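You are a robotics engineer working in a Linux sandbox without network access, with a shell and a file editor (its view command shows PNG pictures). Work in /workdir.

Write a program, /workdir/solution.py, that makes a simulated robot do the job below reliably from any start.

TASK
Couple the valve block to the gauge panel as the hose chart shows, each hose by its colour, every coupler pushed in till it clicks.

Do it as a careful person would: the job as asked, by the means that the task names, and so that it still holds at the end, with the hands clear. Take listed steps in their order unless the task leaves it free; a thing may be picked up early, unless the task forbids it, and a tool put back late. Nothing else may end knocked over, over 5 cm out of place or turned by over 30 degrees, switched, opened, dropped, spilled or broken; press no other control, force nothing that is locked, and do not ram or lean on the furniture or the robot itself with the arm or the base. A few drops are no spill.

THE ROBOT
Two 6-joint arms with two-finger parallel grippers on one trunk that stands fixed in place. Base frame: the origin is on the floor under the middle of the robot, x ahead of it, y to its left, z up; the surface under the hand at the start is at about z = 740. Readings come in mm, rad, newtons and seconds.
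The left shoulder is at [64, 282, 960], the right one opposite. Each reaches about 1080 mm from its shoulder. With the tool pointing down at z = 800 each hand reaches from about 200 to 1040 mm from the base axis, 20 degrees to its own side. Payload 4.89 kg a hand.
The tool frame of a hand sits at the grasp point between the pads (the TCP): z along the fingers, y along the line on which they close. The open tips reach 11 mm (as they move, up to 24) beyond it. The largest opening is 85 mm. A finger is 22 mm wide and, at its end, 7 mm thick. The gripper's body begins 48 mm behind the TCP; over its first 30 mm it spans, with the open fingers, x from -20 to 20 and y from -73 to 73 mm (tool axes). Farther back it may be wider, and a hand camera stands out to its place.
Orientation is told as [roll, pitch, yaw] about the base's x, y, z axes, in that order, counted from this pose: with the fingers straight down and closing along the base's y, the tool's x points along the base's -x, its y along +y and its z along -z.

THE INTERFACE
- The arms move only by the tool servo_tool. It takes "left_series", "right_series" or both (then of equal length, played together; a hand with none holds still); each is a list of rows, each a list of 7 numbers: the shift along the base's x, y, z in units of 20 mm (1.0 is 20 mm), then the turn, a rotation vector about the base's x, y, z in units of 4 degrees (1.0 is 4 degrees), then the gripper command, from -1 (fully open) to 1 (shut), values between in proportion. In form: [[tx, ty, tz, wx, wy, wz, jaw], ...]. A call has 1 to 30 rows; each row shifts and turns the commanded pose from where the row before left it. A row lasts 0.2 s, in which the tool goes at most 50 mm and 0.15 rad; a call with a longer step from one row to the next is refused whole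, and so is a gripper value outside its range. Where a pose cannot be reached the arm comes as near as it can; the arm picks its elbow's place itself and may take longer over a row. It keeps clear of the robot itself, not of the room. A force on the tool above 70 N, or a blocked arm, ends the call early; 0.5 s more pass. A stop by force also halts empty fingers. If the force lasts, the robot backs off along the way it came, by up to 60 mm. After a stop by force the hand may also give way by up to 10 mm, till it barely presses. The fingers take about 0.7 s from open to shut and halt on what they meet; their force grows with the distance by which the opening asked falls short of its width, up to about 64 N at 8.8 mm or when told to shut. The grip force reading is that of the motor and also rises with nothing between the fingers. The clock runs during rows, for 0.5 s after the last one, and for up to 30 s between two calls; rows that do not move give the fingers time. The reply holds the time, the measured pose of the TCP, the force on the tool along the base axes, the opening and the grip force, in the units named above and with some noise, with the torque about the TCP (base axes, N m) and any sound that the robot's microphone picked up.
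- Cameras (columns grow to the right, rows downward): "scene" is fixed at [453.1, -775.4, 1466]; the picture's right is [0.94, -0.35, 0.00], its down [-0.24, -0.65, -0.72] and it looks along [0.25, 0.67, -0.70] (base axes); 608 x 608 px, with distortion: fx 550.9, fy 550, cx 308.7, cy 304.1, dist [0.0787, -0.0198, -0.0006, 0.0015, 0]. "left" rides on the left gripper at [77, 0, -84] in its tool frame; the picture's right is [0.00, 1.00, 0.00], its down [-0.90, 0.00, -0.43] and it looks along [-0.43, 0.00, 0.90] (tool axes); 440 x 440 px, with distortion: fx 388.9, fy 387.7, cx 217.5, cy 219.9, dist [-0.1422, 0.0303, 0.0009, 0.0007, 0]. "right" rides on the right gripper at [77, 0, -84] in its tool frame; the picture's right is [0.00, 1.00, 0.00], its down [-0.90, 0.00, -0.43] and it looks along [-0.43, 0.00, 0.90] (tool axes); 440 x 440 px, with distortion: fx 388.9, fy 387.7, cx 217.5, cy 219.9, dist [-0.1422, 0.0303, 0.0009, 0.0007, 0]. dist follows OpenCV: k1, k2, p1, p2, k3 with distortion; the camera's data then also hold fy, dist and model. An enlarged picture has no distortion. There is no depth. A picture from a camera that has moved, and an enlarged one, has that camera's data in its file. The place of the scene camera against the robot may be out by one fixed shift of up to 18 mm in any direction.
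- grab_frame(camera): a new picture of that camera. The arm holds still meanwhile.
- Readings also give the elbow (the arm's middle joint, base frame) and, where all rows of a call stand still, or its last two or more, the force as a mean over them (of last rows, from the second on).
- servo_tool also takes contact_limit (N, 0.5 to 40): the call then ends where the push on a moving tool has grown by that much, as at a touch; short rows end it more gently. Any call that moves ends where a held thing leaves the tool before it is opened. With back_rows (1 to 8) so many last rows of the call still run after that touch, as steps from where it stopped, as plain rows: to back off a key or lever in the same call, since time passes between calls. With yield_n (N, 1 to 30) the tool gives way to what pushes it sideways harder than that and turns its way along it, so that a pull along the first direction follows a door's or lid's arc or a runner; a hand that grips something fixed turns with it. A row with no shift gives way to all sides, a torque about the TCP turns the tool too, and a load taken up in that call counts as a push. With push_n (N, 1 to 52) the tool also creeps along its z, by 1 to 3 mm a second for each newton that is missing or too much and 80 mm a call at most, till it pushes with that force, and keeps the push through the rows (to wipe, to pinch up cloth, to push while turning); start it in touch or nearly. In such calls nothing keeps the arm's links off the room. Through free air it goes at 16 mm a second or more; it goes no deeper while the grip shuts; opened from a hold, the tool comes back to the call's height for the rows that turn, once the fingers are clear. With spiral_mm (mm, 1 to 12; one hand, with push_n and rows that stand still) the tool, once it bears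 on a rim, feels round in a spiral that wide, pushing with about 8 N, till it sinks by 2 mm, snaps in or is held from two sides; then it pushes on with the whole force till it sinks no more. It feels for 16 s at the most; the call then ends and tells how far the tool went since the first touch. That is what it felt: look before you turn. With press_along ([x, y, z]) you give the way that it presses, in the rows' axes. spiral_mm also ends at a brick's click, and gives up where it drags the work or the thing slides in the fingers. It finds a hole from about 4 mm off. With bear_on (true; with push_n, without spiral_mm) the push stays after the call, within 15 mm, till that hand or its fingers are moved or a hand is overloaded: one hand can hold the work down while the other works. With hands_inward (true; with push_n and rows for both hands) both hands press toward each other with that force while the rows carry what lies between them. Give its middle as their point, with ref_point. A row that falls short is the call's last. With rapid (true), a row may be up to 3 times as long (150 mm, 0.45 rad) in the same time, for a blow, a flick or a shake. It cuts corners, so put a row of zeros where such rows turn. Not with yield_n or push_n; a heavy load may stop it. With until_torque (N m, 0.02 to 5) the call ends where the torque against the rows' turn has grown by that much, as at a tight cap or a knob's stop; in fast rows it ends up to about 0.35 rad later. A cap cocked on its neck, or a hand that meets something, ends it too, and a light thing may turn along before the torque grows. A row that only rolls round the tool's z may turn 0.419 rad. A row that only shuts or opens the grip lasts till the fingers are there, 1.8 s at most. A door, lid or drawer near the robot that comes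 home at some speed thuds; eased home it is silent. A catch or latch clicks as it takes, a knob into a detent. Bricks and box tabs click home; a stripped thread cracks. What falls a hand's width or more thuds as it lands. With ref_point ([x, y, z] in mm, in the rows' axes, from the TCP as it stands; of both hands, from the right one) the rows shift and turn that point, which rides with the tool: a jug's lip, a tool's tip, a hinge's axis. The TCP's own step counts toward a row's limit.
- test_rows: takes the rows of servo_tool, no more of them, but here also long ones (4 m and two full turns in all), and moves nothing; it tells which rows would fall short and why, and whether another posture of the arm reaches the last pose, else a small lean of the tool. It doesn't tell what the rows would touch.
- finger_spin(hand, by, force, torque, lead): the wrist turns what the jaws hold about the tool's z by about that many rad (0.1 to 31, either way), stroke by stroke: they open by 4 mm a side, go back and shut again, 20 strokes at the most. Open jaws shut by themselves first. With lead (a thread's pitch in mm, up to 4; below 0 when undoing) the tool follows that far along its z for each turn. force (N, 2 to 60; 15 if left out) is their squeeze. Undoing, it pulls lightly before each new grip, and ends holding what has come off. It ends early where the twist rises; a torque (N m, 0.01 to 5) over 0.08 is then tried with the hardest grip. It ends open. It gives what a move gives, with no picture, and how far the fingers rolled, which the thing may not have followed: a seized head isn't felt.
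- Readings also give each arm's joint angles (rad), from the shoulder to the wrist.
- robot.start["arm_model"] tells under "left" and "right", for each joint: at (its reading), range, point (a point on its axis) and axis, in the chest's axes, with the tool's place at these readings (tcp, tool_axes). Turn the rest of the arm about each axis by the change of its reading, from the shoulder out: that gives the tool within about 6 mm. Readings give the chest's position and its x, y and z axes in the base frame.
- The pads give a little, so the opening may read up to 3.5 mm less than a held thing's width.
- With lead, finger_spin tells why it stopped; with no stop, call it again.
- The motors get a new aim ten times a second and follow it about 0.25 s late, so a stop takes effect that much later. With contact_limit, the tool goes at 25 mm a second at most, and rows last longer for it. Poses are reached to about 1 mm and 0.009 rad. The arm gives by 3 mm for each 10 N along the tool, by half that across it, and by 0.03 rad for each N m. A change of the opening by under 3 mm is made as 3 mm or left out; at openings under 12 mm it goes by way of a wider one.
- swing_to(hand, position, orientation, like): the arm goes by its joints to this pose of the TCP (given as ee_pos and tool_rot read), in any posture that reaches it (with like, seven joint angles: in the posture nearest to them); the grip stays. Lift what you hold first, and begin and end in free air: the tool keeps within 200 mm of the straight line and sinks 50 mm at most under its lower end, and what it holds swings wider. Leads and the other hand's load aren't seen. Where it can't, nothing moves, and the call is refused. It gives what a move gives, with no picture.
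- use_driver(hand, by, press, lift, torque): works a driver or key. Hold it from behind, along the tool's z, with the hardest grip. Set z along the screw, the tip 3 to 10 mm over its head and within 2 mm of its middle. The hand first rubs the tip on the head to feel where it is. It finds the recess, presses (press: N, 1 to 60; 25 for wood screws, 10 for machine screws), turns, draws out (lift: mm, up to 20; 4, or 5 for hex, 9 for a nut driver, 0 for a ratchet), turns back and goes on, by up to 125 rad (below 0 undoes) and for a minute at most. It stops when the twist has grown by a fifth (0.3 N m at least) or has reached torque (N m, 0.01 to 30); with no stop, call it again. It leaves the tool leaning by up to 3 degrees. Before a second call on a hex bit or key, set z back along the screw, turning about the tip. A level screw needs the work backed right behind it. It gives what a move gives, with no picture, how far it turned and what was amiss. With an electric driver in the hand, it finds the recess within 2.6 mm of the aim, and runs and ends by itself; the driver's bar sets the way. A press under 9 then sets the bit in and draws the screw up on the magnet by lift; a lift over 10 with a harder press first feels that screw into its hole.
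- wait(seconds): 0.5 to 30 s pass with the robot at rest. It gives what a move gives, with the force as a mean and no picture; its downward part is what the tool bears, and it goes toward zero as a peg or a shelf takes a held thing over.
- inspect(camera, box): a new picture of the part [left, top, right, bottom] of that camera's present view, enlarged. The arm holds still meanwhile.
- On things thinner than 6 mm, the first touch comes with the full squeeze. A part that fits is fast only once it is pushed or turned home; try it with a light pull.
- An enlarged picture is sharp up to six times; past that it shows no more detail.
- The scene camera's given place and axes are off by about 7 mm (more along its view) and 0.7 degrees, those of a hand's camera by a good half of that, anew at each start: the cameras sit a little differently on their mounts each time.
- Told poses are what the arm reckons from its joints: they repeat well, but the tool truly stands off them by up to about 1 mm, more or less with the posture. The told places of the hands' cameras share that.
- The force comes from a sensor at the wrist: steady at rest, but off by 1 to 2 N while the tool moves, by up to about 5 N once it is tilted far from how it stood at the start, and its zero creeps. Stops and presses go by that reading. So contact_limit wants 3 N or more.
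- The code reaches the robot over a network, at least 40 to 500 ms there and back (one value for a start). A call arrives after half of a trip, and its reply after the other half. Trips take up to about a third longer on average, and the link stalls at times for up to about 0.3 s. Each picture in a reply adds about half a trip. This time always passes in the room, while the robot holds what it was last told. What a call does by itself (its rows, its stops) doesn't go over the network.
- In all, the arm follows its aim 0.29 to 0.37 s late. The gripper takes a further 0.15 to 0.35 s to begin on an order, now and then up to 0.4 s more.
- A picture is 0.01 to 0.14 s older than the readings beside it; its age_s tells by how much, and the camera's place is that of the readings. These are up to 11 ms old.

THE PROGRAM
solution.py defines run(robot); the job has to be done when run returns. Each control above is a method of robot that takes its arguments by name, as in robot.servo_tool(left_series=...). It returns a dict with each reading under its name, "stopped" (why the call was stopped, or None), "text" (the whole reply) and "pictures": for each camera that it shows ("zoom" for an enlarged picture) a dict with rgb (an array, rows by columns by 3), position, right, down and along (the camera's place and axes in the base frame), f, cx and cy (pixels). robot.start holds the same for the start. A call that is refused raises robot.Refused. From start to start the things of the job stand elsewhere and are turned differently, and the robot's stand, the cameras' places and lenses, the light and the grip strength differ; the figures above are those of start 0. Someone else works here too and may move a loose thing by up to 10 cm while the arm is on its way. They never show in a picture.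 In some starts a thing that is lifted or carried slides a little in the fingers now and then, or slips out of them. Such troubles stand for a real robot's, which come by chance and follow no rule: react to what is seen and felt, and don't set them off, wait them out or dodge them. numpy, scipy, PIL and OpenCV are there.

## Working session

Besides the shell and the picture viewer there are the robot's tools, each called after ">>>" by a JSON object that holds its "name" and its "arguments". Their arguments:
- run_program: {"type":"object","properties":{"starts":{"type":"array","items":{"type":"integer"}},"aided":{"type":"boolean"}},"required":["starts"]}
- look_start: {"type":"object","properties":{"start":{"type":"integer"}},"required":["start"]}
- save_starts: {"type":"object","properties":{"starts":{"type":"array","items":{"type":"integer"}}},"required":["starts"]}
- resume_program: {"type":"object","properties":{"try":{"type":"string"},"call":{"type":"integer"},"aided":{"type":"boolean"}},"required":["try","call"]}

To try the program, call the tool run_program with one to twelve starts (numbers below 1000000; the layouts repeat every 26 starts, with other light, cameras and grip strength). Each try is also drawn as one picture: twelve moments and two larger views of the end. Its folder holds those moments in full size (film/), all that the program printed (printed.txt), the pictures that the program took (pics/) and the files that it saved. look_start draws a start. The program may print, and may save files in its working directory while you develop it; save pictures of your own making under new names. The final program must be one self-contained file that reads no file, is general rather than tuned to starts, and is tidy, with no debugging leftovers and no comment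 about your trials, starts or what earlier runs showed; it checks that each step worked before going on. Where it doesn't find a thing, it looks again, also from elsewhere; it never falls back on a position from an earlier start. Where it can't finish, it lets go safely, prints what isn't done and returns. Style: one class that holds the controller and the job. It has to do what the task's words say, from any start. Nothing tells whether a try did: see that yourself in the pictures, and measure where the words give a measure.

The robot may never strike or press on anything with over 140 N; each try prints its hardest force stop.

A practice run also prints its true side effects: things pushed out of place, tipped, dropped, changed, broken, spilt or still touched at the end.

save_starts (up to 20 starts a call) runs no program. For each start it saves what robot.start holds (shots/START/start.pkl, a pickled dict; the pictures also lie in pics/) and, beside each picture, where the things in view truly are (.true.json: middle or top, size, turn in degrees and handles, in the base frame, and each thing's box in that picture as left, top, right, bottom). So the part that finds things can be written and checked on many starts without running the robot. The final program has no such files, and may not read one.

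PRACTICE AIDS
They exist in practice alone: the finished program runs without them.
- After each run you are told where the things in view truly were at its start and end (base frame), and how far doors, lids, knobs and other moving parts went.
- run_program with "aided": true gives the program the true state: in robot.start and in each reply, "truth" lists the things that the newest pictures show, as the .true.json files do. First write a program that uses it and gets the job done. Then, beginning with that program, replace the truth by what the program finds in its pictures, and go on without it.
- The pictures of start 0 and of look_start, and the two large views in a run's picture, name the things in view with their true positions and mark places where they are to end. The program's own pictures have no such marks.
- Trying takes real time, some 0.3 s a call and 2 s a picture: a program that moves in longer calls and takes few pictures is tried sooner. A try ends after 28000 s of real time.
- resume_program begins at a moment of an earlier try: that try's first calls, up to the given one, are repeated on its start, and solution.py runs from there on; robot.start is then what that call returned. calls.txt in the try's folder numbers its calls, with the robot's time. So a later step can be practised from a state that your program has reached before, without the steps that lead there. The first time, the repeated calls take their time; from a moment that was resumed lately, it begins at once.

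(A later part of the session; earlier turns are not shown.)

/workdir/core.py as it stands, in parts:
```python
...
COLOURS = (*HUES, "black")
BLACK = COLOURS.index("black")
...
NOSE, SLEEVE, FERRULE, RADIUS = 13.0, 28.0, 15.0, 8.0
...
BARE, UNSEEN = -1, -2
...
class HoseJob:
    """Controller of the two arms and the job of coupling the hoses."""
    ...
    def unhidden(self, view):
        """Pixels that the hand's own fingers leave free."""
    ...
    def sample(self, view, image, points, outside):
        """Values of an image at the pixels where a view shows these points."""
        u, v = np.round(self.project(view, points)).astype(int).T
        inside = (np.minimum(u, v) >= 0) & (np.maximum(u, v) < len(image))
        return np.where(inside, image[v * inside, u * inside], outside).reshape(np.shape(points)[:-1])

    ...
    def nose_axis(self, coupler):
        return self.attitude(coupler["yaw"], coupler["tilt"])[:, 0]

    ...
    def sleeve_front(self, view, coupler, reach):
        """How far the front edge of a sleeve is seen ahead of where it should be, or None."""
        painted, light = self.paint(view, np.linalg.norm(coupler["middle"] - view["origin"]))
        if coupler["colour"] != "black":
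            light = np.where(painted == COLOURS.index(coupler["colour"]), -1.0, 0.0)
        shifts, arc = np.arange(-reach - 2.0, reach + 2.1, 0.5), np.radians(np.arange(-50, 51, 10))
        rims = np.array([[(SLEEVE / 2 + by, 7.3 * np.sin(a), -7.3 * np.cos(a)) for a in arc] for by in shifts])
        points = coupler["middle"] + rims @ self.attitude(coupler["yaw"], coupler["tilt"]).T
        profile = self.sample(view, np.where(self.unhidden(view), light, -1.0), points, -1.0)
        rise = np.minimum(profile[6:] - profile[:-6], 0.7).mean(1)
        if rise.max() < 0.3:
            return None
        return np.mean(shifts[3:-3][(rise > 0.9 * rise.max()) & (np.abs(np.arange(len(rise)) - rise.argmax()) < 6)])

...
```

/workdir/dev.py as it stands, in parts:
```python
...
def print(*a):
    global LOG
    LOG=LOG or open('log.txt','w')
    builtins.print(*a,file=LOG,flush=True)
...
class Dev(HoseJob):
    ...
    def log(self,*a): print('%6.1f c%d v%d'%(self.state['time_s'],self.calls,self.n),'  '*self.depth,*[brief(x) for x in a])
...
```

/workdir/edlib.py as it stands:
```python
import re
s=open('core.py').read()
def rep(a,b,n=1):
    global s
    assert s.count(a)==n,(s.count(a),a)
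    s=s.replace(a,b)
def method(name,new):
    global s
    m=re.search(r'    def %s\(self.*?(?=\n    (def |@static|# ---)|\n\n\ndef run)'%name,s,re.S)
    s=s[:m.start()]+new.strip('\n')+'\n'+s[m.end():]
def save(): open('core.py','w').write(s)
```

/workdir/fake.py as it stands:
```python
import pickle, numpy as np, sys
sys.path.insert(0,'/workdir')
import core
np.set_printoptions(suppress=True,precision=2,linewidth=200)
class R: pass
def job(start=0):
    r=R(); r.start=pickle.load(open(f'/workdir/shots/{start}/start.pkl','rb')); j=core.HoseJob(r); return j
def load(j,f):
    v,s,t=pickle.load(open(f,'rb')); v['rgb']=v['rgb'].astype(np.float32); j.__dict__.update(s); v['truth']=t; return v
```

View /workdir/v/a.png

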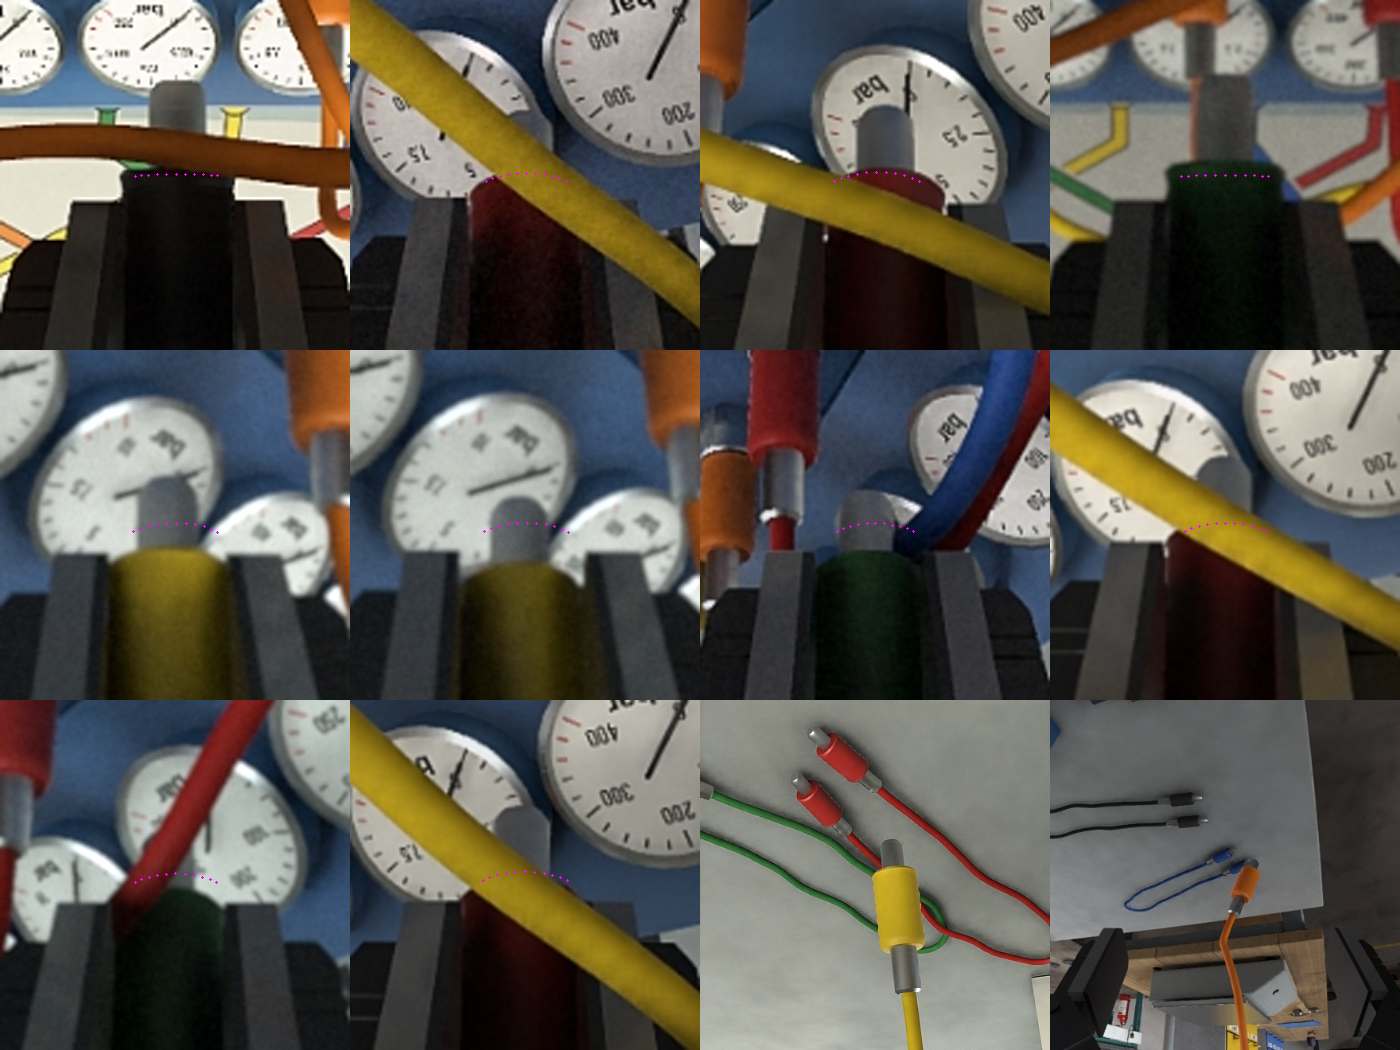

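```bash
cd /workdir && cat > ed8.py <<'EOF'
from edlib import *
rep('''        if coupler["colour"] != "black":
            light = np.where(painted == COLOURS.index(coupler["colour"]), -1.0, 0.0)
        shifts,''','''        own = painted == COLOURS.index(coupler["colour"])
        if coupler["colour"] != "black":
            light = np.where(own, -1.0, 0.0)
        free = self.unhidden(view) & (own | np.isin(painted, (BARE, BLACK)))     # another hose may cross the sleeve
        shifts,''')
rep('''        profile = self.sample(view, np.where(self.unhidden(view), light, -1.0), points, -1.0)
        rise = np.minimum(profile[6:] - profile[:-6], 0.7).mean(1)
''','''        profile = self.sample(view, np.where(free, light, np.nan), points, np.nan)
        rise = np.nan_to_num(np.minimum(profile[6:] - profile[:-6], 0.7)).mean(1)
''')
save()
EOF
cp core.py core_tmp.py; python ed8.py; cat > t18.py <<'EOF'
from fake import *
from core import *
import core_tmp,glob,re
rows=[]
for d in sorted(glob.glob('runs/02[24]_start*')):
    j=job(int(d.split('start')[1])%26); L=[l for l in open(d+'/log.txt') if re.match(r' *[\d.]+ c',l)]
    for i,l in enumerate(L[:-1]):
        if 'sleeve_front' in l and 'inhand' in L[i+1]:
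            n=int(l.split()[2][1:])-1; v=load(j,f'{d}/v{n:03d}.pkl'); h=j.held[v['hand']]
            p,a=v['tool']; yaw=np.degrees(np.arctan2(-a[0,1],a[1,1])); pitch=np.degrees(np.arctan2(a[2,0],-a[2,2]))
            c={'colour':h['colour'],'yaw':yaw,'tilt':pitch-h['lean']}; c['middle']=p+a@h['nose']-(SLEEVE/2+NOSE)*j.nose_axis(c)
            t=[x for x in v['truth'] or [] if x['name']==h['colour']+' coupler']
            x=min(t,key=lambda x:np.linalg.norm(np.array(x['centre'])-p)); true=(x['centre']-c['middle'])@j.nose_axis(c)
            o=core_tmp.HoseJob.sleeve_front(j,v,c,10.0); w=j.sleeve_front(v,c,10.0)
            rows.append((true,o,w))
            if w is None or abs(w-true)>2 or o is None or abs(o-true)>2: print(d[5:],n,h['colour'],'true %.1f'%true,o,w)
print(len(rows), np.std([w-t for t,o,w in rows if w is not None]), np.mean([w-t for t,o,w in rows if w is not None]))
EOF
python t18.py
```

```text
022_start27 29 orange true -166.8 0.5 0.5
022_start27 30 orange true -3.8 -0.5 -0.5
022_start27 174 black true -2.0 -0.5 0.0
022_start27 175 black true -0.5 6.25 None
022_start28 29 orange true -2.2 0.25 0.5
022_start28 30 orange true -1.5 0.0 0.75
022_start28 42 red true -2.5 0.0 0.75
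022_start28 63 blue true -4.3 -1.75 -2.5
022_start28 76 black true -2.1 0.5 0.5
022_start28 89 yellow true -2.1 1.5 1.5
022_start28 101 green true -0.6 -1.75 None
022_start30 34 yellow true -3.0 0.25 0.25
022_start30 122 red true -0.3 None None
022_start30 136 green true -1.5 0.25 0.5
022_start31 64 yellow true -8.1 -3.25 -3.25
022_start31 117 blue true -3.9 -2.0 -1.5
022_start31 144 black true -3.6 -1.5 -1.6666666666666667
022_start31 158 red true -1.8 0.25 0.25
022_start31 178 green true -6.5 -4.25 -3.0
022_start33 29 orange true -1.4 1.0 1.0
022_start33 30 orange true -1.9 0.5 0.5
022_start33 110 red true -1.0 1.5 1.5
022_start33 122 green true -2.3 None None
022_start33 123 green true -1.5 1.25 1.25
022_start35 29 yellow true -2.4 -0.25 -1.0
022_start35 109 black true -2.5 0.0 1.0
022_start35 189 blue true -2.4 1.0 1.0
022_start36 42 yellow true -2.4 0.5 0.25
022_start36 55 black true -2.5 -0.5 0.5
022_start36 76 red true -3.1 -0.5 0.0
022_start36 89 green true -2.4 1.0 1.0
022_start36 101 blue true -2.6 0.25 0.25
022_start38 96 yellow true -2.0 0.75 0.75
022_start39 30 yellow true -2.3 0.0 0.0
022_start39 42 red true -1.2 -6.75 None
022_start39 47 red true -2.6 0.25 0.25
022_start41 44 red true -1.8 0.0 0.25
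022_start41 45 red true -2.5 -0.25 -0.5
022_start41 217 blue true -0.3 1.75 1.75
022_start41 218 blue true -1.6 0.0 1.25
022_start41 231 green true -2.4 0.0 0.0
022_start44 29 orange true -164.2 0.75 0.75
022_start44 43 yellow true -3.1 -0.25 -0.25
022_start44 56 black true -2.5 -0.25 -0.5
022_start44 69 red true -2.6 None None
022_start47 29 orange true -164.0 0.5 0.5
022_start47 30 orange true -1.4 1.5 1.5
022_start47 146 blue true -1.9 0.75 0.75
024_start26 32 yellow true -2.2 0.5 0.5
024_start26 33 yellow true -1.5 0.5 0.6666666666666666
024_start26 49 orange true -2.8 -0.75 -0.75
024_start26 86 red true -1.9 0.5 0.3333333333333333
024_start26 87 red true -2.8 -0.25 -0.75
024_start26 102 black true -2.3 0.0 0.0
024_start26 119 green true -2.6 0.0 0.0
024_start27 34 orange true -1.7 1.0 1.0
024_start27 35 orange true -3.3 -1.0 -1.0
024_start27 74 yellow true -2.3 0.0 -1.0
024_start27 89 black true -1.9 -0.25 0.5
024_start27 90 black true -1.6 0.75 -0.5
024_start27 110 green true -3.2 -1.5 -0.75
024_start27 125 blue true -2.7 0.0 0.75
024_start27 153 red true -1.5 -0.5 None
024_start29 32 orange true -2.2 0.75 0.75
024_start29 49 yellow true -2.9 -0.75 -0.75
024_start30 33 yellow true -2.2 0.0 0.0
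024_start30 63 orange true -2.2 0.25 -0.5
024_start31 34 orange true -2.1 1.0 1.0
024_start31 57 yellow true -3.4 -1.0 -1.5
024_start31 87 blue true -5.5 -2.0 -2.0
024_start31 110 black true -3.1 0.0 0.5
024_start31 127 red true -1.6 -2.0 None
024_start32 48 yellow true -2.2 0.0 0.0
024_start32 107 red true -0.0 -10.5 1.5
024_start32 132 green true -0.1 2.5 2.5
024_start33 32 orange true -0.8 1.25 1.25
024_start33 49 yellow true -2.6 0.0 0.0
024_start33 65 black true -2.9 -0.5 -0.75
024_start33 81 green true -1.8 1.0 1.0
024_start33 112 blue true -2.9 -0.75 -0.75
024_start33 113 blue true -1.6 0.25 0.5
024_start33 128 red true -1.8 0.5 0.0
024_start35 32 yellow true -1.8 0.75 1.0
024_start35 64 black true -3.2 -1.0 -1.0
024_start35 80 blue true -1.8 1.75 1.75
024_start35 97 red true -2.3 0.75 1.25
024_start35 113 green true -2.2 1.5 0.5
024_start38 64 black true -2.3 -0.25 0.0
024_start38 97 red true -2.6 -0.75 -0.5
024_start39 33 yellow true -3.2 -0.25 -0.25
024_start41 32 yellow true -1.8 0.25 0.25
024_start41 33 yellow true -2.3 0.0 0.0
024_start41 64 orange true -160.2 0.0 -0.25
024_start41 65 orange true -1.9 1.0 0.0
024_start41 81 black true -2.8 -0.25 -0.75
024_start41 98 blue true -1.7 0.5 0.5
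024_start41 99 blue true -3.2 -0.5 0.0
024_start41 114 red true -2.6 0.5 0.5
024_start41 131 green true -2.7 -1.25 -0.5
245 20.979745814449565 4.26096977132335
```

```bash
cd /workdir && cat core.py dev.py > solution.py && python -c "import solution" && python -m pyflakes core.py 2>/dev/null; awk 'length>130' core.py | wc -l
```

```text
1
```

>>> {"name": "run_program", "arguments": {"starts": [26,31,33,35,38,47,34,37,40,42,43,45], "aided": true}}

```text
start 26: the program ran to its end; ended at 1187 s after 613 calls; force stops 0; side effects: none; picture: runs/025_start26/film.png
truly, at the start (base frame, mm): red test hose middle [862.0, -336.0, 743.0]; red coupler middle [711.0, -310.0, 748.0], turned -92.0 degrees; red coupler middle [710.0, -350.0, 748.0], turned -92.0 degrees; blue test hose middle [831.0, 292.0, 745.0]; blue coupler middle [730.0, 408.0, 748.0], turned -126.0 degrees; blue coupler middle [705.0, 377.0, 748.0], turned -132.0 degrees; yellow test hose middle [770.0, 177.0, 743.0]; yellow coupler middle [619.0, 203.0, 748.0], turned -92.0 degrees; yellow coupler middle [616.0, 163.0, 748.0], turned -92.0 degrees; green test hose middle [743.0, -470.0, 743.0]; green coupler middle [590.0, -459.0, 748.0], turned -86.0 degrees; green coupler middle [592.0, -499.0, 748.0], turned -86.0 degrees; black test hose middle [861.0, 318.0, 745.0]; black coupler middle [708.0, 322.0, 748.0], turned -86.0 degrees; black coupler middle [714.0, 284.0, 748.0], turned -90.0 degrees; orange test hose middle [740.0, -259.0, 743.0]
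truly, at the end (base frame, mm): red test hose middle [748.0, -40.0, 859.0]; red coupler middle [836.0, -3.0, 804.0], turned 109.0 degrees; red coupler middle [698.0, 85.0, 812.0], turned -93.0 degrees; blue test hose middle [768.0, 156.0, 848.0]; blue coupler middle [698.0, 39.0, 812.0], turned -89.0 degrees; blue coupler middle [836.0, 105.0, 804.0], turned 31.0 degrees; yellow test hose middle [832.0, 9.0, 849.0]; yellow coupler middle [698.0, -7.0, 812.0], turned -86.0 degrees; yellow coupler middle [836.0, -111.0, 804.0], turned 24.0 degrees; green test hose middle [804.0, -72.0, 881.0]; green coupler middle [836.0, 51.0, 804.0], turned 95.0 degrees; green coupler middle [698.0, -53.0, 812.0], turned -91.0 degrees; black test hose middle [824.0, -61.0, 865.0]; black coupler middle [836.0, -165.0, 804.0], turned -135.0 degrees; black coupler middle [698.0, -99.0, 812.0], turned 86.0 degrees; orange test hose middle [830.0, -166.0, 847.0]
truly, parts that move: parts scale tare button slides from 0 (shut) to 2 (open) mm: -0 at the start, -0 to -0 on the way, -0 at the end

start 31: the program ran to its end; ended at 1292 s after 660 calls; force stops 0; side effects: none; picture: runs/025_start31/film.png
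truly, at the start (base frame, mm): red test hose middle [854.0, -459.0, 745.0]; red coupler middle [740.0, -351.0, 748.0], turned -129.0 degrees; red coupler middle [725.0, -388.0, 748.0], turned -129.0 degrees; blue test hose middle [852.0, 302.0, 747.0]; blue coupler middle [746.0, 412.0, 748.0], turned -133.0 degrees; blue coupler middle [722.0, 380.0, 748.0], turned -129.0 degrees; yellow test hose middle [796.0, 256.0, 746.0]; yellow coupler middle [652.0, 207.0, 748.0], turned -64.0 degrees; yellow coupler middle [669.0, 171.0, 748.0], turned -64.0 degrees; green test hose middle [797.0, -431.0, 744.0]; green coupler middle [645.0, -442.0, 748.0], turned -78.0 degrees; green coupler middle [652.0, -483.0, 748.0], turned -80.0 degrees; black test hose middle [812.0, 357.0, 743.0]; black coupler middle [661.0, 326.0, 748.0], turned -72.0 degrees; black coupler middle [675.0, 289.0, 748.0], turned -72.0 degrees; orange test hose middle [907.0, -298.0, 743.0]
truly, at the end (base frame, mm): red test hose middle [817.0, 114.0, 824.0]; red coupler middle [836.0, -3.0, 804.0], turned 82.0 degrees; blue test hose middle [731.0, 135.0, 817.0]; blue coupler middle [836.0, 105.0, 804.0], turned 53.0 degrees; yellow test hose middle [847.0, -16.0, 852.0]; yellow coupler middle [836.0, -111.0, 804.0], turned 95.0 degrees; green test hose middle [831.0, -48.0, 906.0]; green coupler middle [836.0, 51.0, 804.0], turned -116.0 degrees; black test hose middle [748.0, -211.0, 860.0]; black coupler middle [836.0, -165.0, 804.0], turned 80.0 degrees; orange test hose middle [827.0, -167.0, 837.0]; orange coupler middle [836.0, -57.0, 804.0], turned 160.0 degrees
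truly, parts that move: parts scale tare button slides from 0 (shut) to 2 (open) mm: -0 at the start, -0 to -0 on the way, -0 at the end

start 33: the program ran to its end; ended at 1340 s after 627 calls; force stops 0; side effects: none; picture: runs/025_start33/film.png
truly, at the start (base frame, mm): red test hose middle [883.0, -258.0, 743.0]; red coupler middle [734.0, -223.0, 748.0], turned -96.0 degrees; red coupler middle [730.0, -263.0, 748.0], turned -96.0 degrees; blue test hose middle [955.0, 461.0, 745.0]; blue coupler middle [793.0, 484.0, 748.0], turned -93.0 degrees; blue coupler middle [817.0, 446.0, 748.0], turned -101.0 degrees; yellow test hose middle [808.0, 276.0, 743.0]; yellow coupler middle [666.0, 328.0, 748.0], turned -109.0 degrees; yellow coupler middle [654.0, 291.0, 748.0], turned -109.0 degrees; green test hose middle [800.0, -296.0, 743.0]; green coupler middle [647.0, -284.0, 748.0], turned -58.0 degrees; green coupler middle [669.0, -318.0, 748.0], turned -58.0 degrees; black test hose middle [834.0, 407.0, 743.0]; black coupler middle [687.0, 428.0, 748.0], turned -89.0 degrees; black coupler middle [677.0, 388.0, 748.0], turned -89.0 degrees; orange test hose middle [833.0, -137.0, 743.0]
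truly, at the end (base frame, mm): red test hose middle [869.0, 210.0, 840.0]; red coupler middle [748.0, 185.0, 812.0], turned -89.0 degrees; red coupler middle [886.0, 97.0, 804.0], turned 64.0 degrees; blue test hose middle [858.0, 93.0, 859.0]; blue coupler middle [886.0, 205.0, 804.0], turned -177.0 degrees; blue coupler middle [748.0, 139.0, 812.0], turned 3.0 degrees; yellow test hose middle [864.0, 109.0, 832.0]; yellow coupler middle [748.0, 93.0, 812.0], turned -93.0 degrees; yellow coupler middle [886.0, -11.0, 804.0], turned 89.0 degrees; green test hose middle [867.0, 31.0, 832.0]; green coupler middle [886.0, 152.0, 804.0], turned 78.0 degrees; green coupler middle [748.0, 47.0, 812.0], turned -90.0 degrees; black test hose middle [794.0, -110.0, 847.0]; black coupler middle [886.0, -65.0, 804.0], turned 68.0 degrees; black coupler middle [748.0, 1.0, 812.0], turned -93.0 degrees; orange test hose middle [856.0, -73.0, 812.0]

start 35: the program ran to its end; ended at 1277 s after 590 calls; force stops 0; side effects: none; picture: runs/025_start35/film.png
truly, at the start (base frame, mm): red test hose middle [918.0, -488.0, 743.0]; red coupler middle [776.0, -430.0, 748.0], turned -105.0 degrees; red coupler middle [766.0, -469.0, 748.0], turned -105.0 degrees; blue test hose middle [948.0, 293.0, 743.0]; blue coupler middle [795.0, 297.0, 748.0], turned -84.0 degrees; blue coupler middle [799.0, 257.0, 748.0], turned -84.0 degrees; yellow test hose middle [892.0, 78.0, 743.0]; yellow coupler middle [747.0, 103.0, 748.0], turned -104.0 degrees; yellow coupler middle [737.0, 64.0, 748.0], turned -104.0 degrees; green test hose middle [806.0, -597.0, 743.0]; green coupler middle [659.0, -555.0, 748.0], turned -98.0 degrees; green coupler middle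 [653.0, -595.0, 748.0], turned -98.0 degrees; black test hose middle [903.0, 184.0, 743.0]; black coupler middle [750.0, 183.0, 748.0], turned -82.0 degrees; black coupler middle [755.0, 144.0, 748.0], turned -82.0 degrees; orange test hose middle [846.0, -369.0, 743.0]
truly, at the end (base frame, mm): red test hose middle [798.0, -141.0, 867.0]; red coupler middle [886.0, -103.0, 804.0], turned 117.0 degrees; red coupler middle [748.0, -15.0, 812.0], turned -91.0 degrees; blue test hose middle [843.0, -107.0, 827.0]; blue coupler middle [886.0, 5.0, 804.0], turned 49.0 degrees; blue coupler middle [748.0, -61.0, 812.0], turned -98.0 degrees; yellow test hose middle [872.0, -86.0, 846.0]; yellow coupler middle [748.0, -107.0, 812.0], turned -97.0 degrees; yellow coupler middle [886.0, -211.0, 804.0], turned 44.0 degrees; green test hose middle [872.0, -172.0, 868.0]; green coupler middle [886.0, -49.0, 804.0], turned 97.0 degrees; green coupler middle [748.0, -153.0, 812.0], turned -90.0 degrees; black test hose middle [796.0, -313.0, 859.0]; black coupler middle [886.0, -265.0, 804.0], turned 79.0 degrees; black coupler middle [748.0, -199.0, 812.0], turned -101.0 degrees; orange test hose middle [867.0, -267.0, 828.0]

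start 38: the program ran to its end; ended at 1219 s after 596 calls; force stops 0; side effects: none; picture: runs/025_start38/film.png
truly, at the start (base frame, mm): red test hose middle [824.0, -416.0, 743.0]; red coupler middle [674.0, -382.0, 748.0], turned -95.0 degrees; red coupler middle [671.0, -422.0, 748.0], turned -95.0 degrees; blue test hose middle [891.0, 344.0, 743.0]; blue coupler middle [742.0, 381.0, 748.0], turned -96.0 degrees; blue coupler middle [738.0, 341.0, 748.0], turned -96.0 degrees; yellow test hose middle [918.0, 184.0, 744.0]; yellow coupler middle [766.0, 181.0, 748.0], turned -83.0 degrees; yellow coupler middle [770.0, 141.0, 748.0], turned -82.0 degrees; green test hose middle [913.0, -540.0, 743.0]; green coupler middle [788.0, -452.0, 748.0], turned -118.0 degrees; green coupler middle [770.0, -487.0, 748.0], turned -118.0 degrees; black test hose middle [888.0, 245.0, 745.0]; black coupler middle [739.0, 284.0, 748.0], turned -100.0 degrees; black coupler middle [736.0, 252.0, 748.0], turned -98.0 degrees; orange test hose middle [896.0, -309.0, 743.0]
truly, at the end (base frame, mm): red test hose middle [858.0, 66.0, 813.0]; red coupler middle [748.0, 35.0, 812.0], turned -89.0 degrees; red coupler middle [886.0, -52.0, 804.0], turned 91.0 degrees; blue test hose middle [858.0, -46.0, 826.0]; blue coupler middle [886.0, 55.0, 804.0], turned 43.0 degrees; blue coupler middle [748.0, -11.0, 812.0], turned -95.0 degrees; yellow test hose middle [882.0, -44.0, 840.0]; yellow coupler middle [886.0, -160.0, 804.0], turned 98.0 degrees; yellow coupler middle [748.0, -57.0, 812.0], turned -92.0 degrees; green test hose middle [857.0, -127.0, 875.0]; green coupler middle [886.0, 1.0, 804.0], turned 95.0 degrees; green coupler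 middle [748.0, -103.0, 812.0], turned -90.0 degrees; black test hose middle [797.0, -260.0, 848.0]; black coupler middle [886.0, -215.0, 804.0], turned 75.0 degrees; black coupler middle [749.0, -149.0, 812.0], turned -96.0 degrees; orange test hose middle [782.0, -82.0, 835.0]
truly, parts that move: parts scale tare button slides from 0 (shut) to 2 (open) mm: -0 at the start, -0 to -0 on the way, -0 at the end

start 47: the program ran to its end; ended at 1544 s after 617 calls; force stops 0; side effects: none; picture: runs/025_start47/film.png
truly, at the start (base frame, mm): red test hose middle [752.0, -273.0, 743.0]; red coupler middle [599.0, -283.0, 748.0], turned -79.0 degrees; red coupler middle [607.0, -322.0, 748.0], turned -79.0 degrees; blue test hose middle [816.0, 428.0, 743.0]; blue coupler middle [662.0, 435.0, 748.0], turned -89.0 degrees; blue coupler middle [668.0, 397.0, 748.0], turned -85.0 degrees; yellow test hose middle [783.0, 216.0, 743.0]; yellow coupler middle [651.0, 247.0, 748.0], turned -121.0 degrees; yellow coupler middle [630.0, 213.0, 748.0], turned -121.0 degrees; green test hose middle [885.0, -360.0, 743.0]; green coupler middle [735.0, -388.0, 748.0], turned -72.0 degrees; green coupler middle [747.0, -426.0, 748.0], turned -72.0 degrees; black test hose middle [836.0, 349.0, 743.0]; black coupler middle [684.0, 343.0, 748.0], turned -86.0 degrees; black coupler middle [689.0, 305.0, 748.0], turned -79.0 degrees; orange test hose middle [706.0, -59.0, 763.0]
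truly, at the end (base frame, mm): red test hose middle [817.0, 159.0, 838.0]; red coupler middle [698.0, 135.0, 812.0], turned -90.0 degrees; red coupler middle [836.0, 47.0, 804.0], turned 72.0 degrees; blue test hose middle [795.0, 51.0, 837.0]; blue coupler middle [836.0, 155.0, 805.0], turned 42.0 degrees; blue coupler middle [698.0, 89.0, 812.0], turned -91.0 degrees; yellow test hose middle [736.0, -26.0, 825.0]; yellow coupler middle [836.0, -61.0, 804.0], turned 127.0 degrees; yellow coupler middle [699.0, 43.0, 812.0], turned 73.0 degrees; green test hose middle [837.0, -16.0, 846.0]; green coupler middle [836.0, 101.0, 804.0], turned 146.0 degrees; green coupler middle [699.0, -3.0, 812.0], turned -91.0 degrees; black test hose middle [747.0, -161.0, 864.0]; black coupler middle [836.0, -115.0, 804.0], turned 77.0 degrees; black coupler middle [698.0, -49.0, 812.0], turned -95.0 degrees; orange test hose middle [835.0, -119.0, 837.0]

start 34: the program ran to its end; ended at 1262 s after 606 calls; force stops 0; side effects: none; picture: runs/025_start34/film.png
truly, at the start (base frame, mm): red test hose middle [747.0, -324.0, 743.0]; red coupler middle [594.0, -324.0, 748.0], turned -82.0 degrees; red coupler middle [599.0, -363.0, 748.0], turned -82.0 degrees; blue test hose middle [837.0, 495.0, 743.0]; blue coupler middle [692.0, 447.0, 748.0], turned -64.0 degrees; blue coupler middle [710.0, 411.0, 748.0], turned -64.0 degrees; yellow test hose middle [758.0, 145.0, 744.0]; yellow coupler middle [627.0, 163.0, 748.0], turned -123.0 degrees; yellow coupler middle [605.0, 129.0, 748.0], turned -122.0 degrees; green test hose middle [765.0, -454.0, 743.0]; green coupler middle [617.0, -414.0, 748.0], turned -97.0 degrees; green coupler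 middle [612.0, -454.0, 748.0], turned -97.0 degrees; black test hose middle [817.0, 229.0, 743.0]; black coupler middle [695.0, 317.0, 748.0], turned -124.0 degrees; black coupler middle [673.0, 284.0, 748.0], turned -124.0 degrees; orange test hose middle [842.0, -263.0, 743.0]
truly, at the end (base frame, mm): red test hose middle [807.0, 109.0, 851.0]; red coupler middle [698.0, 85.0, 812.0], turned -88.0 degrees; red coupler middle [836.0, -3.0, 804.0], turned 114.0 degrees; blue test hose middle [795.0, 1.0, 837.0]; blue coupler middle [836.0, 105.0, 804.0], turned 44.0 degrees; blue coupler middle [698.0, 39.0, 812.0], turned -90.0 degrees; yellow test hose middle [846.0, -6.0, 846.0]; yellow coupler middle [836.0, -111.0, 804.0], turned 139.0 degrees; yellow coupler middle [698.0, -7.0, 812.0], turned -94.0 degrees; green test hose middle [842.0, -64.0, 853.0]; green coupler middle [836.0, 52.0, 804.0], turned 149.0 degrees; green coupler middle [698.0, -53.0, 812.0], turned -95.0 degrees; black test hose middle [748.0, -211.0, 857.0]; black coupler middle [836.0, -165.0, 804.0], turned 78.0 degrees; black coupler middle [697.0, -99.0, 812.0], turned -90.0 degrees; orange test hose middle [830.0, -166.0, 838.0]
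truly, parts that move: parts scale tare button slides from 0 (shut) to 2 (open) mm: -0 at the start, -0 to -0 on the way, -0 at the end

start 37: the program ran to its end; ended at 1375 s after 669 calls; force stops 0; side effects: none; picture: runs/025_start37/film.png
truly, at the start (base frame, mm): red test hose middle [820.0, -482.0, 743.0]; red coupler middle [674.0, -440.0, 748.0], turned -101.0 degrees; red coupler middle [665.0, -480.0, 748.0], turned -94.0 degrees; blue test hose middle [853.0, 377.0, 743.0]; blue coupler middle [715.0, 310.0, 748.0], turned -56.0 degrees; blue coupler middle [738.0, 277.0, 748.0], turned -56.0 degrees; yellow test hose middle [838.0, 79.0, 743.0]; yellow coupler middle [708.0, 128.0, 748.0], turned -126.0 degrees; yellow coupler middle [685.0, 95.0, 748.0], turned -126.0 degrees; green test hose middle [886.0, -601.0, 743.0]; green coupler middle [746.0, -540.0, 748.0], turned -106.0 degrees; green coupler middle [735.0, -579.0, 748.0], turned -106.0 degrees; black test hose middle [790.0, 246.0, 743.0]; black coupler middle [638.0, 233.0, 748.0], turned -78.0 degrees; black coupler middle [646.0, 194.0, 748.0], turned -78.0 degrees; orange test hose middle [741.0, -385.0, 743.0]
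truly, at the end (base frame, mm): red test hose middle [816.0, 9.0, 835.0]; red coupler middle [698.0, -15.0, 812.0], turned -90.0 degrees; red coupler middle [836.0, -103.0, 804.0], turned 74.0 degrees; blue test hose middle [795.0, -98.0, 838.0]; blue coupler middle [836.0, 5.0, 804.0], turned 44.0 degrees; blue coupler middle [698.0, -61.0, 812.0], turned -92.0 degrees; yellow test hose middle [824.0, -89.0, 846.0]; yellow coupler middle [698.0, -107.0, 812.0], turned -88.0 degrees; yellow coupler middle [836.0, -211.0, 804.0], turned 38.0 degrees; green test hose middle [722.0, -43.0, 837.0]; green coupler middle [698.0, -153.0, 812.0], turned -89.0 degrees; green coupler middle [836.0, -49.0, 804.0], turned 130.0 degrees; black test hose middle [746.0, -311.0, 862.0]; black coupler middle [836.0, -265.0, 804.0], turned 75.0 degrees; black coupler middle [698.0, -199.0, 812.0], turned -95.0 degrees; orange test hose middle [831.0, -265.0, 850.0]
truly, parts that move: parts scale tare button slides from 0 (shut) to 2 (open) mm: -0 at the start, -0 to -0 on the way, -0 at the end

start 40: the program ran to its end; ended at 1639 s after 687 calls; force stops 0; side effects: none; picture: runs/025_start40/film.png
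truly, at the start (base frame, mm): red test hose middle [856.0, -353.0, 743.0]; red coupler middle [706.0, -323.0, 748.0], turned -94.0 degrees; red coupler middle [704.0, -363.0, 748.0], turned -94.0 degrees; blue test hose middle [944.0, 367.0, 744.0]; blue coupler middle [798.0, 430.0, 748.0], turned -104.0 degrees; blue coupler middle [805.0, 402.0, 749.0], turned -117.0 degrees; yellow test hose middle [938.0, 208.0, 743.0]; yellow coupler middle [786.0, 230.0, 748.0], turned -91.0 degrees; yellow coupler middle [786.0, 190.0, 748.0], turned -91.0 degrees; green test hose middle [835.0, -503.0, 743.0]; green coupler middle [713.0, -410.0, 748.0], turned -120.0 degrees; green coupler middle [693.0, -445.0, 748.0], turned -120.0 degrees; black test hose middle [860.0, 394.0, 745.0]; black coupler middle [728.0, 319.0, 748.0], turned -54.0 degrees; black coupler middle [751.0, 286.0, 748.0], turned -54.0 degrees; orange test hose middle [809.0, -212.0, 744.0]
truly, at the end (base frame, mm): red test hose middle [858.0, 115.0, 813.0]; red coupler middle [748.0, 85.0, 812.0], turned -88.0 degrees; red coupler middle [886.0, -2.0, 805.0], turned 88.0 degrees; blue test hose middle [826.0, -7.0, 836.0]; blue coupler middle [748.0, 39.0, 812.0], turned 89.0 degrees; blue coupler middle [886.0, 105.0, 804.0], turned -171.0 degrees; yellow test hose middle [860.0, 8.0, 837.0]; yellow coupler middle [748.0, -7.0, 812.0], turned -95.0 degrees; yellow coupler middle [886.0, -111.0, 804.0], turned 100.0 degrees; green test hose middle [871.0, -34.0, 922.0]; green coupler middle [748.0, -53.0, 812.0], turned -84.0 degrees; green coupler middle [886.0, 51.0, 804.0], turned 65.0 degrees; black test hose middle [795.0, -194.0, 812.0]; black coupler middle [886.0, -165.0, 804.0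], turned 44.0 degrees; black coupler middle [748.0, -99.0, 812.0], turned -99.0 degrees; orange test hose middle [783.0, -81.0, 829.0]

start 42: the program ran to its end; ended at 1312 s after 678 calls; force stops 0; side effects: none; picture: runs/025_start42/film.png
truly, at the start (base frame, mm): red test hose middle [792.0, -372.0, 743.0]; red coupler middle [643.0, -333.0, 748.0], turned -97.0 degrees; red coupler middle [639.0, -373.0, 748.0], turned -97.0 degrees; blue test hose middle [794.0, 471.0, 743.0]; blue coupler middle [649.0, 421.0, 748.0], turned -63.0 degrees; blue coupler middle [667.0, 385.0, 748.0], turned -63.0 degrees; yellow test hose middle [845.0, 182.0, 743.0]; yellow coupler middle [699.0, 208.0, 748.0], turned -102.0 degrees; yellow coupler middle [691.0, 168.0, 748.0], turned -102.0 degrees; green test hose middle [828.0, -549.0, 743.0]; green coupler middle [704.0, -459.0, 748.0], turned -119.0 degrees; green coupler middle [685.0, -494.0, 748.0], turned -119.0 degrees; black test hose middle [801.0, 347.0, 743.0]; black coupler middle [657.0, 294.0, 748.0], turned -62.0 degrees; black coupler middle [676.0, 258.0, 748.0], turned -62.0 degrees; orange test hose middle [734.0, -209.0, 744.0]
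truly, at the end (base frame, mm): red test hose middle [747.0, -39.0, 864.0]; red coupler middle [836.0, -3.0, 804.0], turned 115.0 degrees; red coupler middle [698.0, 85.0, 812.0], turned -92.0 degrees; blue test hose middle [803.0, -10.0, 843.0]; blue coupler middle [836.0, 105.0, 804.0], turned 36.0 degrees; blue coupler middle [698.0, 39.0, 812.0], turned -91.0 degrees; yellow test hose middle [812.0, 11.0, 837.0]; yellow coupler middle [698.0, -7.0, 812.0], turned -90.0 degrees; yellow coupler middle [836.0, -111.0, 804.0], turned 95.0 degrees; green test hose middle [830.0, -72.0, 867.0]; green coupler middle [836.0, 51.0, 804.0], turned 143.0 degrees; green coupler middle [699.0, -53.0, 812.0], turned -94.0 degrees; black test hose middle [808.0, -51.0, 844.0]; black coupler middle [698.0, -99.0, 812.0], turned -89.0 degrees; black coupler middle [836.0, -164.0, 804.0], turned 59.0 degrees; orange test hose middle [731.0, -46.0, 831.0]

start 43: the program ran to its end; ended at 1594 s after 783 calls; force stops 0; side effects: none; picture: runs/025_start43/film.png
truly, at the start (base frame, mm): red test hose middle [770.0, -247.0, 743.0]; red coupler middle [617.0, -237.0, 748.0], turned -86.0 degrees; red coupler middle [619.0, -277.0, 748.0], turned -86.0 degrees; blue test hose middle [731.0, 513.0, 743.0]; blue coupler middle [578.0, 525.0, 748.0], turned -87.0 degrees; blue coupler middle [580.0, 485.0, 748.0], turned -87.0 degrees; yellow test hose middle [774.0, 299.0, 743.0]; yellow coupler middle [622.0, 309.0, 748.0], turned -86.0 degrees; yellow coupler middle [624.0, 269.0, 748.0], turned -86.0 degrees; green test hose middle [698.0, -302.0, 743.0]; green coupler middle [542.0, -309.0, 748.0], turned -64.0 degrees; green coupler middle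 [560.0, -345.0, 748.0], turned -64.0 degrees; black test hose middle [803.0, 429.0, 743.0]; black coupler middle [654.0, 390.0, 748.0], turned -68.0 degrees; black coupler middle [670.0, 353.0, 748.0], turned -68.0 degrees; orange test hose middle [765.0, -136.0, 743.0]
truly, at the end (base frame, mm): red test hose middle [759.0, 210.0, 817.0]; red coupler middle [648.0, 185.0, 812.0], turned -83.0 degrees; red coupler middle [786.0, 97.0, 804.0], turned 83.0 degrees; blue test hose middle [745.0, 99.0, 834.0]; blue coupler middle [786.0, 205.0, 804.0], turned 39.0 degrees; blue coupler middle [648.0, 139.0, 812.0], turned -91.0 degrees; yellow test hose middle [764.0, 104.0, 840.0]; yellow coupler middle [648.0, 93.0, 813.0], turned -88.0 degrees; yellow coupler middle [786.0, -11.0, 804.0], turned 86.0 degrees; green test hose middle [786.0, 35.0, 847.0]; green coupler middle [648.0, 47.0, 813.0], turned -86.0 degrees; green coupler middle [786.0, 151.0, 804.0], turned 79.0 degrees; black test hose middle [695.0, -110.0, 852.0]; black coupler middle [786.0, -65.0, 804.0], turned 70.0 degrees; black coupler middle [648.0, 1.0, 812.0], turned -92.0 degrees; orange test hose middle [756.0, -73.0, 808.0]

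start 45: the program ran to its end; ended at 2177 s after 910 calls; force stops 0; side effects: th red a is still touched; th red b is still touched; picture: runs/025_start45/film.png
truly, at the start (base frame, mm): red test hose middle [742.0, -419.0, 743.0]; red coupler middle [597.0, -371.0, 748.0], turned -101.0 degrees; red coupler middle [589.0, -410.0, 748.0], turned -101.0 degrees; blue test hose middle [764.0, 326.0, 744.0]; blue coupler middle [625.0, 387.0, 748.0], turned -109.0 degrees; blue coupler middle [612.0, 348.0, 748.0], turned -104.0 degrees; yellow test hose middle [788.0, 254.0, 748.0]; yellow coupler middle [663.0, 172.0, 748.0], turned -51.0 degrees; yellow coupler middle [684.0, 138.0, 748.0], turned -50.0 degrees; green test hose middle [807.0, -570.0, 743.0]; green coupler middle [672.0, -498.0, 748.0], turned -110.0 degrees; green coupler middle [658.0, -535.0, 748.0], turned -110.0 degrees; black test hose middle [856.0, 294.0, 744.0]; black coupler middle [699.0, 282.0, 748.0], turned -87.0 degrees; black coupler middle [713.0, 259.0, 748.0], turned -83.0 degrees; orange test hose middle [787.0, -338.0, 743.0]
truly, at the end (base frame, mm): red test hose middle [864.0, 19.0, 1075.0]; red coupler middle [836.0, 166.0, 1038.0], turned 128.0 degrees; red coupler middle [836.0, -52.0, 1042.0], turned 37.0 degrees; blue test hose middle [803.0, -57.0, 824.0]; blue coupler middle [836.0, 55.0, 804.0], turned 45.0 degrees; blue coupler middle [698.0, -11.0, 812.0], turned -94.0 degrees; yellow test hose middle [815.0, -38.0, 833.0]; yellow coupler middle [698.0, -57.0, 812.0], turned -87.0 degrees; yellow coupler middle [836.0, -161.0, 804.0], turned 78.0 degrees; green test hose middle [827.0, -92.0, 913.0]; green coupler middle [698.0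, -103.0, 812.0], turned -91.0 degrees; green coupler middle [836.0, 1.0, 804.0], turned 65.0 degrees; black test hose middle [813.0, -108.0, 855.0]; black coupler middle [836.0, -215.0, 805.0], turned -56.0 degrees; black coupler middle [699.0, -148.0, 812.0], turned 90.0 degrees; orange test hose middle [728.0, -81.0, 829.0]
```

```bash
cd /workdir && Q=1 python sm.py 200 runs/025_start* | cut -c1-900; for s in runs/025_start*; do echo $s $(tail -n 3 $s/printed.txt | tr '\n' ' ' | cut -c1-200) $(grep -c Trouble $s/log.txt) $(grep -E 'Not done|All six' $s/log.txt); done
```

```text
== runs/025_start26
 216 c126 v34 orange E(-108,-267,8,6,0) pickr35 take l>4 ok r>L spiral ok
 761 c397 v86 black E(17,349,8,32,0) pickl35 take r>6 ok l>R DRAW [no click at port R]
 964 c495 v102 black l>R ok
All six hoses are coupled.
1187.2 END real 2105.4
== runs/025_start31
 397 c216 v56 blue E(5,380,12,-67,-2) pickl35 take r>1 ok l>T IH(-11,2,11) nobore SWEEP nobore SWEEP nobore [the bore of port T was not found]
 601 c314 v72 blue LAY THUD E(1,307,8,178,0) pickr35 r>T ok
 716 c367 v80 black E(-36,351,8,11,0) pickl35 [the fingers met something beside the black cou]
All six hoses are coupled.
1291.4 END real 2131.1
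== runs/025_start33
 430 c219 v52 green E(-82,-388,8,33,0) pickr35 take T22 l>2 ok r>B ok
 615 c306 v68 blue E(45,414,8,-3,0) pickl35 take LAY take T31 [the hanging end of the blue hose was not withi]
 811 c374 v89 blue take T30 l>1 ok r>T ok
All six hoses are coupled.
1339.3 END real 2240.5
== runs/025_start34
  66 c43 v18 yellow E(-94,160,8,-32,0) pickl35 take T16 r>5 ok l>A spiral ok
 428 c214 v50 black E(-25,314,8,-34,0) pickl35 take r>6 ok l>R spiral ok
 803 c388 v82 blue E(12,439,8,26,0) pickl35 take r>1 ok l>T spiral ok
 994 c475 v98 red E(-107,-293,8,7,0) pickr35 take !!left [the left arm could not go on]
1093 c520 v112 red take ~ l>3 ok r>P ok
All six hoses are coupled.
1261.5 END real 2066.7
== runs/025_start35
All six hoses are coupled.
1276.2 END real 2057.7
== runs/025_start37
  63 c44 v18 yellow E(10,258,8,-36,0) pickl35 take r>5 THUD !!left [the right arm could not go on]
 159 c90 v32 yellow take r>5 ok l>A IH(0,0,11) spiral DRAW [no click at port A]
 349 c168 v41 yellow l>A ok
 756 c367 v74 green E(34,-448,8,-16,0) pickr35 !!left [the coupler slipped out of the fingers]
 799 c392 v81 green E(44,-410,8,-16,0) pickr35 take l>2 ok r>B spiral ok
All six hoses are coupled.
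1374.3 END real 2284.6
== runs/025_start38
All six hoses are coupled.
1218.3 END real 2052.5
== runs/025_start40
 268 c126 v34 orange E(-70,-223,8,34,0) pickr0 take ~ T12 LAY take T22 [the hanging end of the orange hose was not wit]
 494 c199 v57 orange take T22 r>4 ok l>L spiral DRAW [no click at port L]
 665 c272 v66 orange l>L ok
 921 c381 v83 blue E(1,430,8,-29,0) pickl35 [the fingers met something beside the blue coup]
1176 c492 v106 red E(-42,-293,8,-4,0) pickr35 take l>3 ok r>P spiral ok
All six hoses are coupled.
1637.8 END real 2717.1
== runs/025_start42
  66 c45 v19 orange E(-116,-142,8,1,0) pickr35 take !!left [the left arm could not go on]
 155 c87 v33 orange take ~ ~ ~ ~ l>4 ok r>L ok
 304 c169 v50 yellow E(-1,238,8,-11,0) pickl15 !!left [the coupler slipped out of the fingers]
1040 c538 v121 green E(-16,-463,8,-28,0) pickr35 take !!left [the left arm could not go on]
1140 c582 v135 green take ~ ~ ~ l>2 ok r>B IH(0,0,8) spiral ok
All six hoses are coupled.
1311.7 END real 2270.2
== runs/025_start43
  62 c44 v18 orange E(-23,-240,8,24,0) pickr35 take !!left [the left arm could not go on]
 144 c83 v32 orange take ~ h? ~ ~ ~ h? l>4 ok r>L ok
 302 c173 v53 black E(21,284,8,23,0) pickl35 take r>6 ok l>R IH(1,0,6) ok
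 479 c256 v69 yellow E(-27,240,8,4,0) pickl35 take r>5 ok l>A IH(0,0,9) spiral nobore SWEEP spiral nobore SWEEP ok
1081 c539 v117 red E(-34,-307,8,4,0) pickr35 take l>3 spiral DRAW [the grip on the red coupler was 9.2 mm wide]
1255 c619 v132 red r>P ok AGAIN [no coupler stands in port 3]
1339 c657 v133 red UNPLUG DRAW POP take ~ ~ r>3 ok l>P ok
All six hoses are coupled.
1594.0 END real 2845.1
== runs/025_start45
 663 c296 v68 red E(-104,-291,8,-10,0) pickr35 take THUD !!left [the right arm could not go on]
 780 c342 v82 red take T29 [the hanging end of the red hose was not within]
 846 c361 v89 red take T28 r>3 IH(4,0,0) spiral nobore SWEEP nobore SWEEP spiral [no coupler stands in port 3]
 979 c417 v97 red THUD take h? ~ ~ T33 [the hanging end of the red hose was not within]
1051 c442 v107 red LAY E(94,365,8,-106,0) pickl30 take T41 [the hanging end of the red hose was not within]
1181 c490 v121 red take T40 [the hanging end of the red hose was not within]
1221 c509 v128 red take T39 r>3 spiral DRAW [no click at port 3]
1345 c561 v136 red r>3 IH(1,0,17) spiral nobore SWEEP spiral [no coupler stands in port 3]
1427 c591 v137 red LAY E(-48,401,8,37,0) pickl35 [the fingers met something beside the red coupl]
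1492 c620 v144 red E(-49,400,8,37,0) pickl35 LAY
1559 c648 v151 black E(-11,476,8,-131,0) pickl35 take r>6 ok l>R IH(0,1,6) ok
1991 c836 v189 red E(-52,405,8,31,0) pickl35 take T17 r>3 spiral DRAW [no click at port 3]
2176 c909 v204 red
Traceback (most recent call last):
SystemError: time cap

2176.0 END real 4282.6
== runs/025_start47
  82 c43 v18 orange E(-86,-187,8,25,0) pickr35 take T20 l>4 ok r>L ok
 282 c126 v34 yellow E(-48,228,8,-30,0) pickl0 take T12 LAY take T25 [the hanging end of the yellow hose was not wit]
 505 c193 v55 yellow take T24 l>5 ok r>A ok
All six hoses are coupled.
1542.8 END real 2318.4
runs/025_start26 1 All six hoses are coupled.
runs/025_start31 2 All six hoses are coupled.
runs/025_start33 1 All six hoses are coupled.
runs/025_start34 1 All six hoses are coupled.
runs/025_start35 0 All six hoses are coupled.
runs/025_start37 3 All six hoses are coupled.
runs/025_start38 0 All six hoses are coupled.
runs/025_start40 3 All six hoses are coupled.
runs/025_start42 3 All six hoses are coupled.
runs/025_start43 3 All six hoses are coupled.
runs/025_start45 10
runs/025_start47 1 All six hoses are coupled.
```

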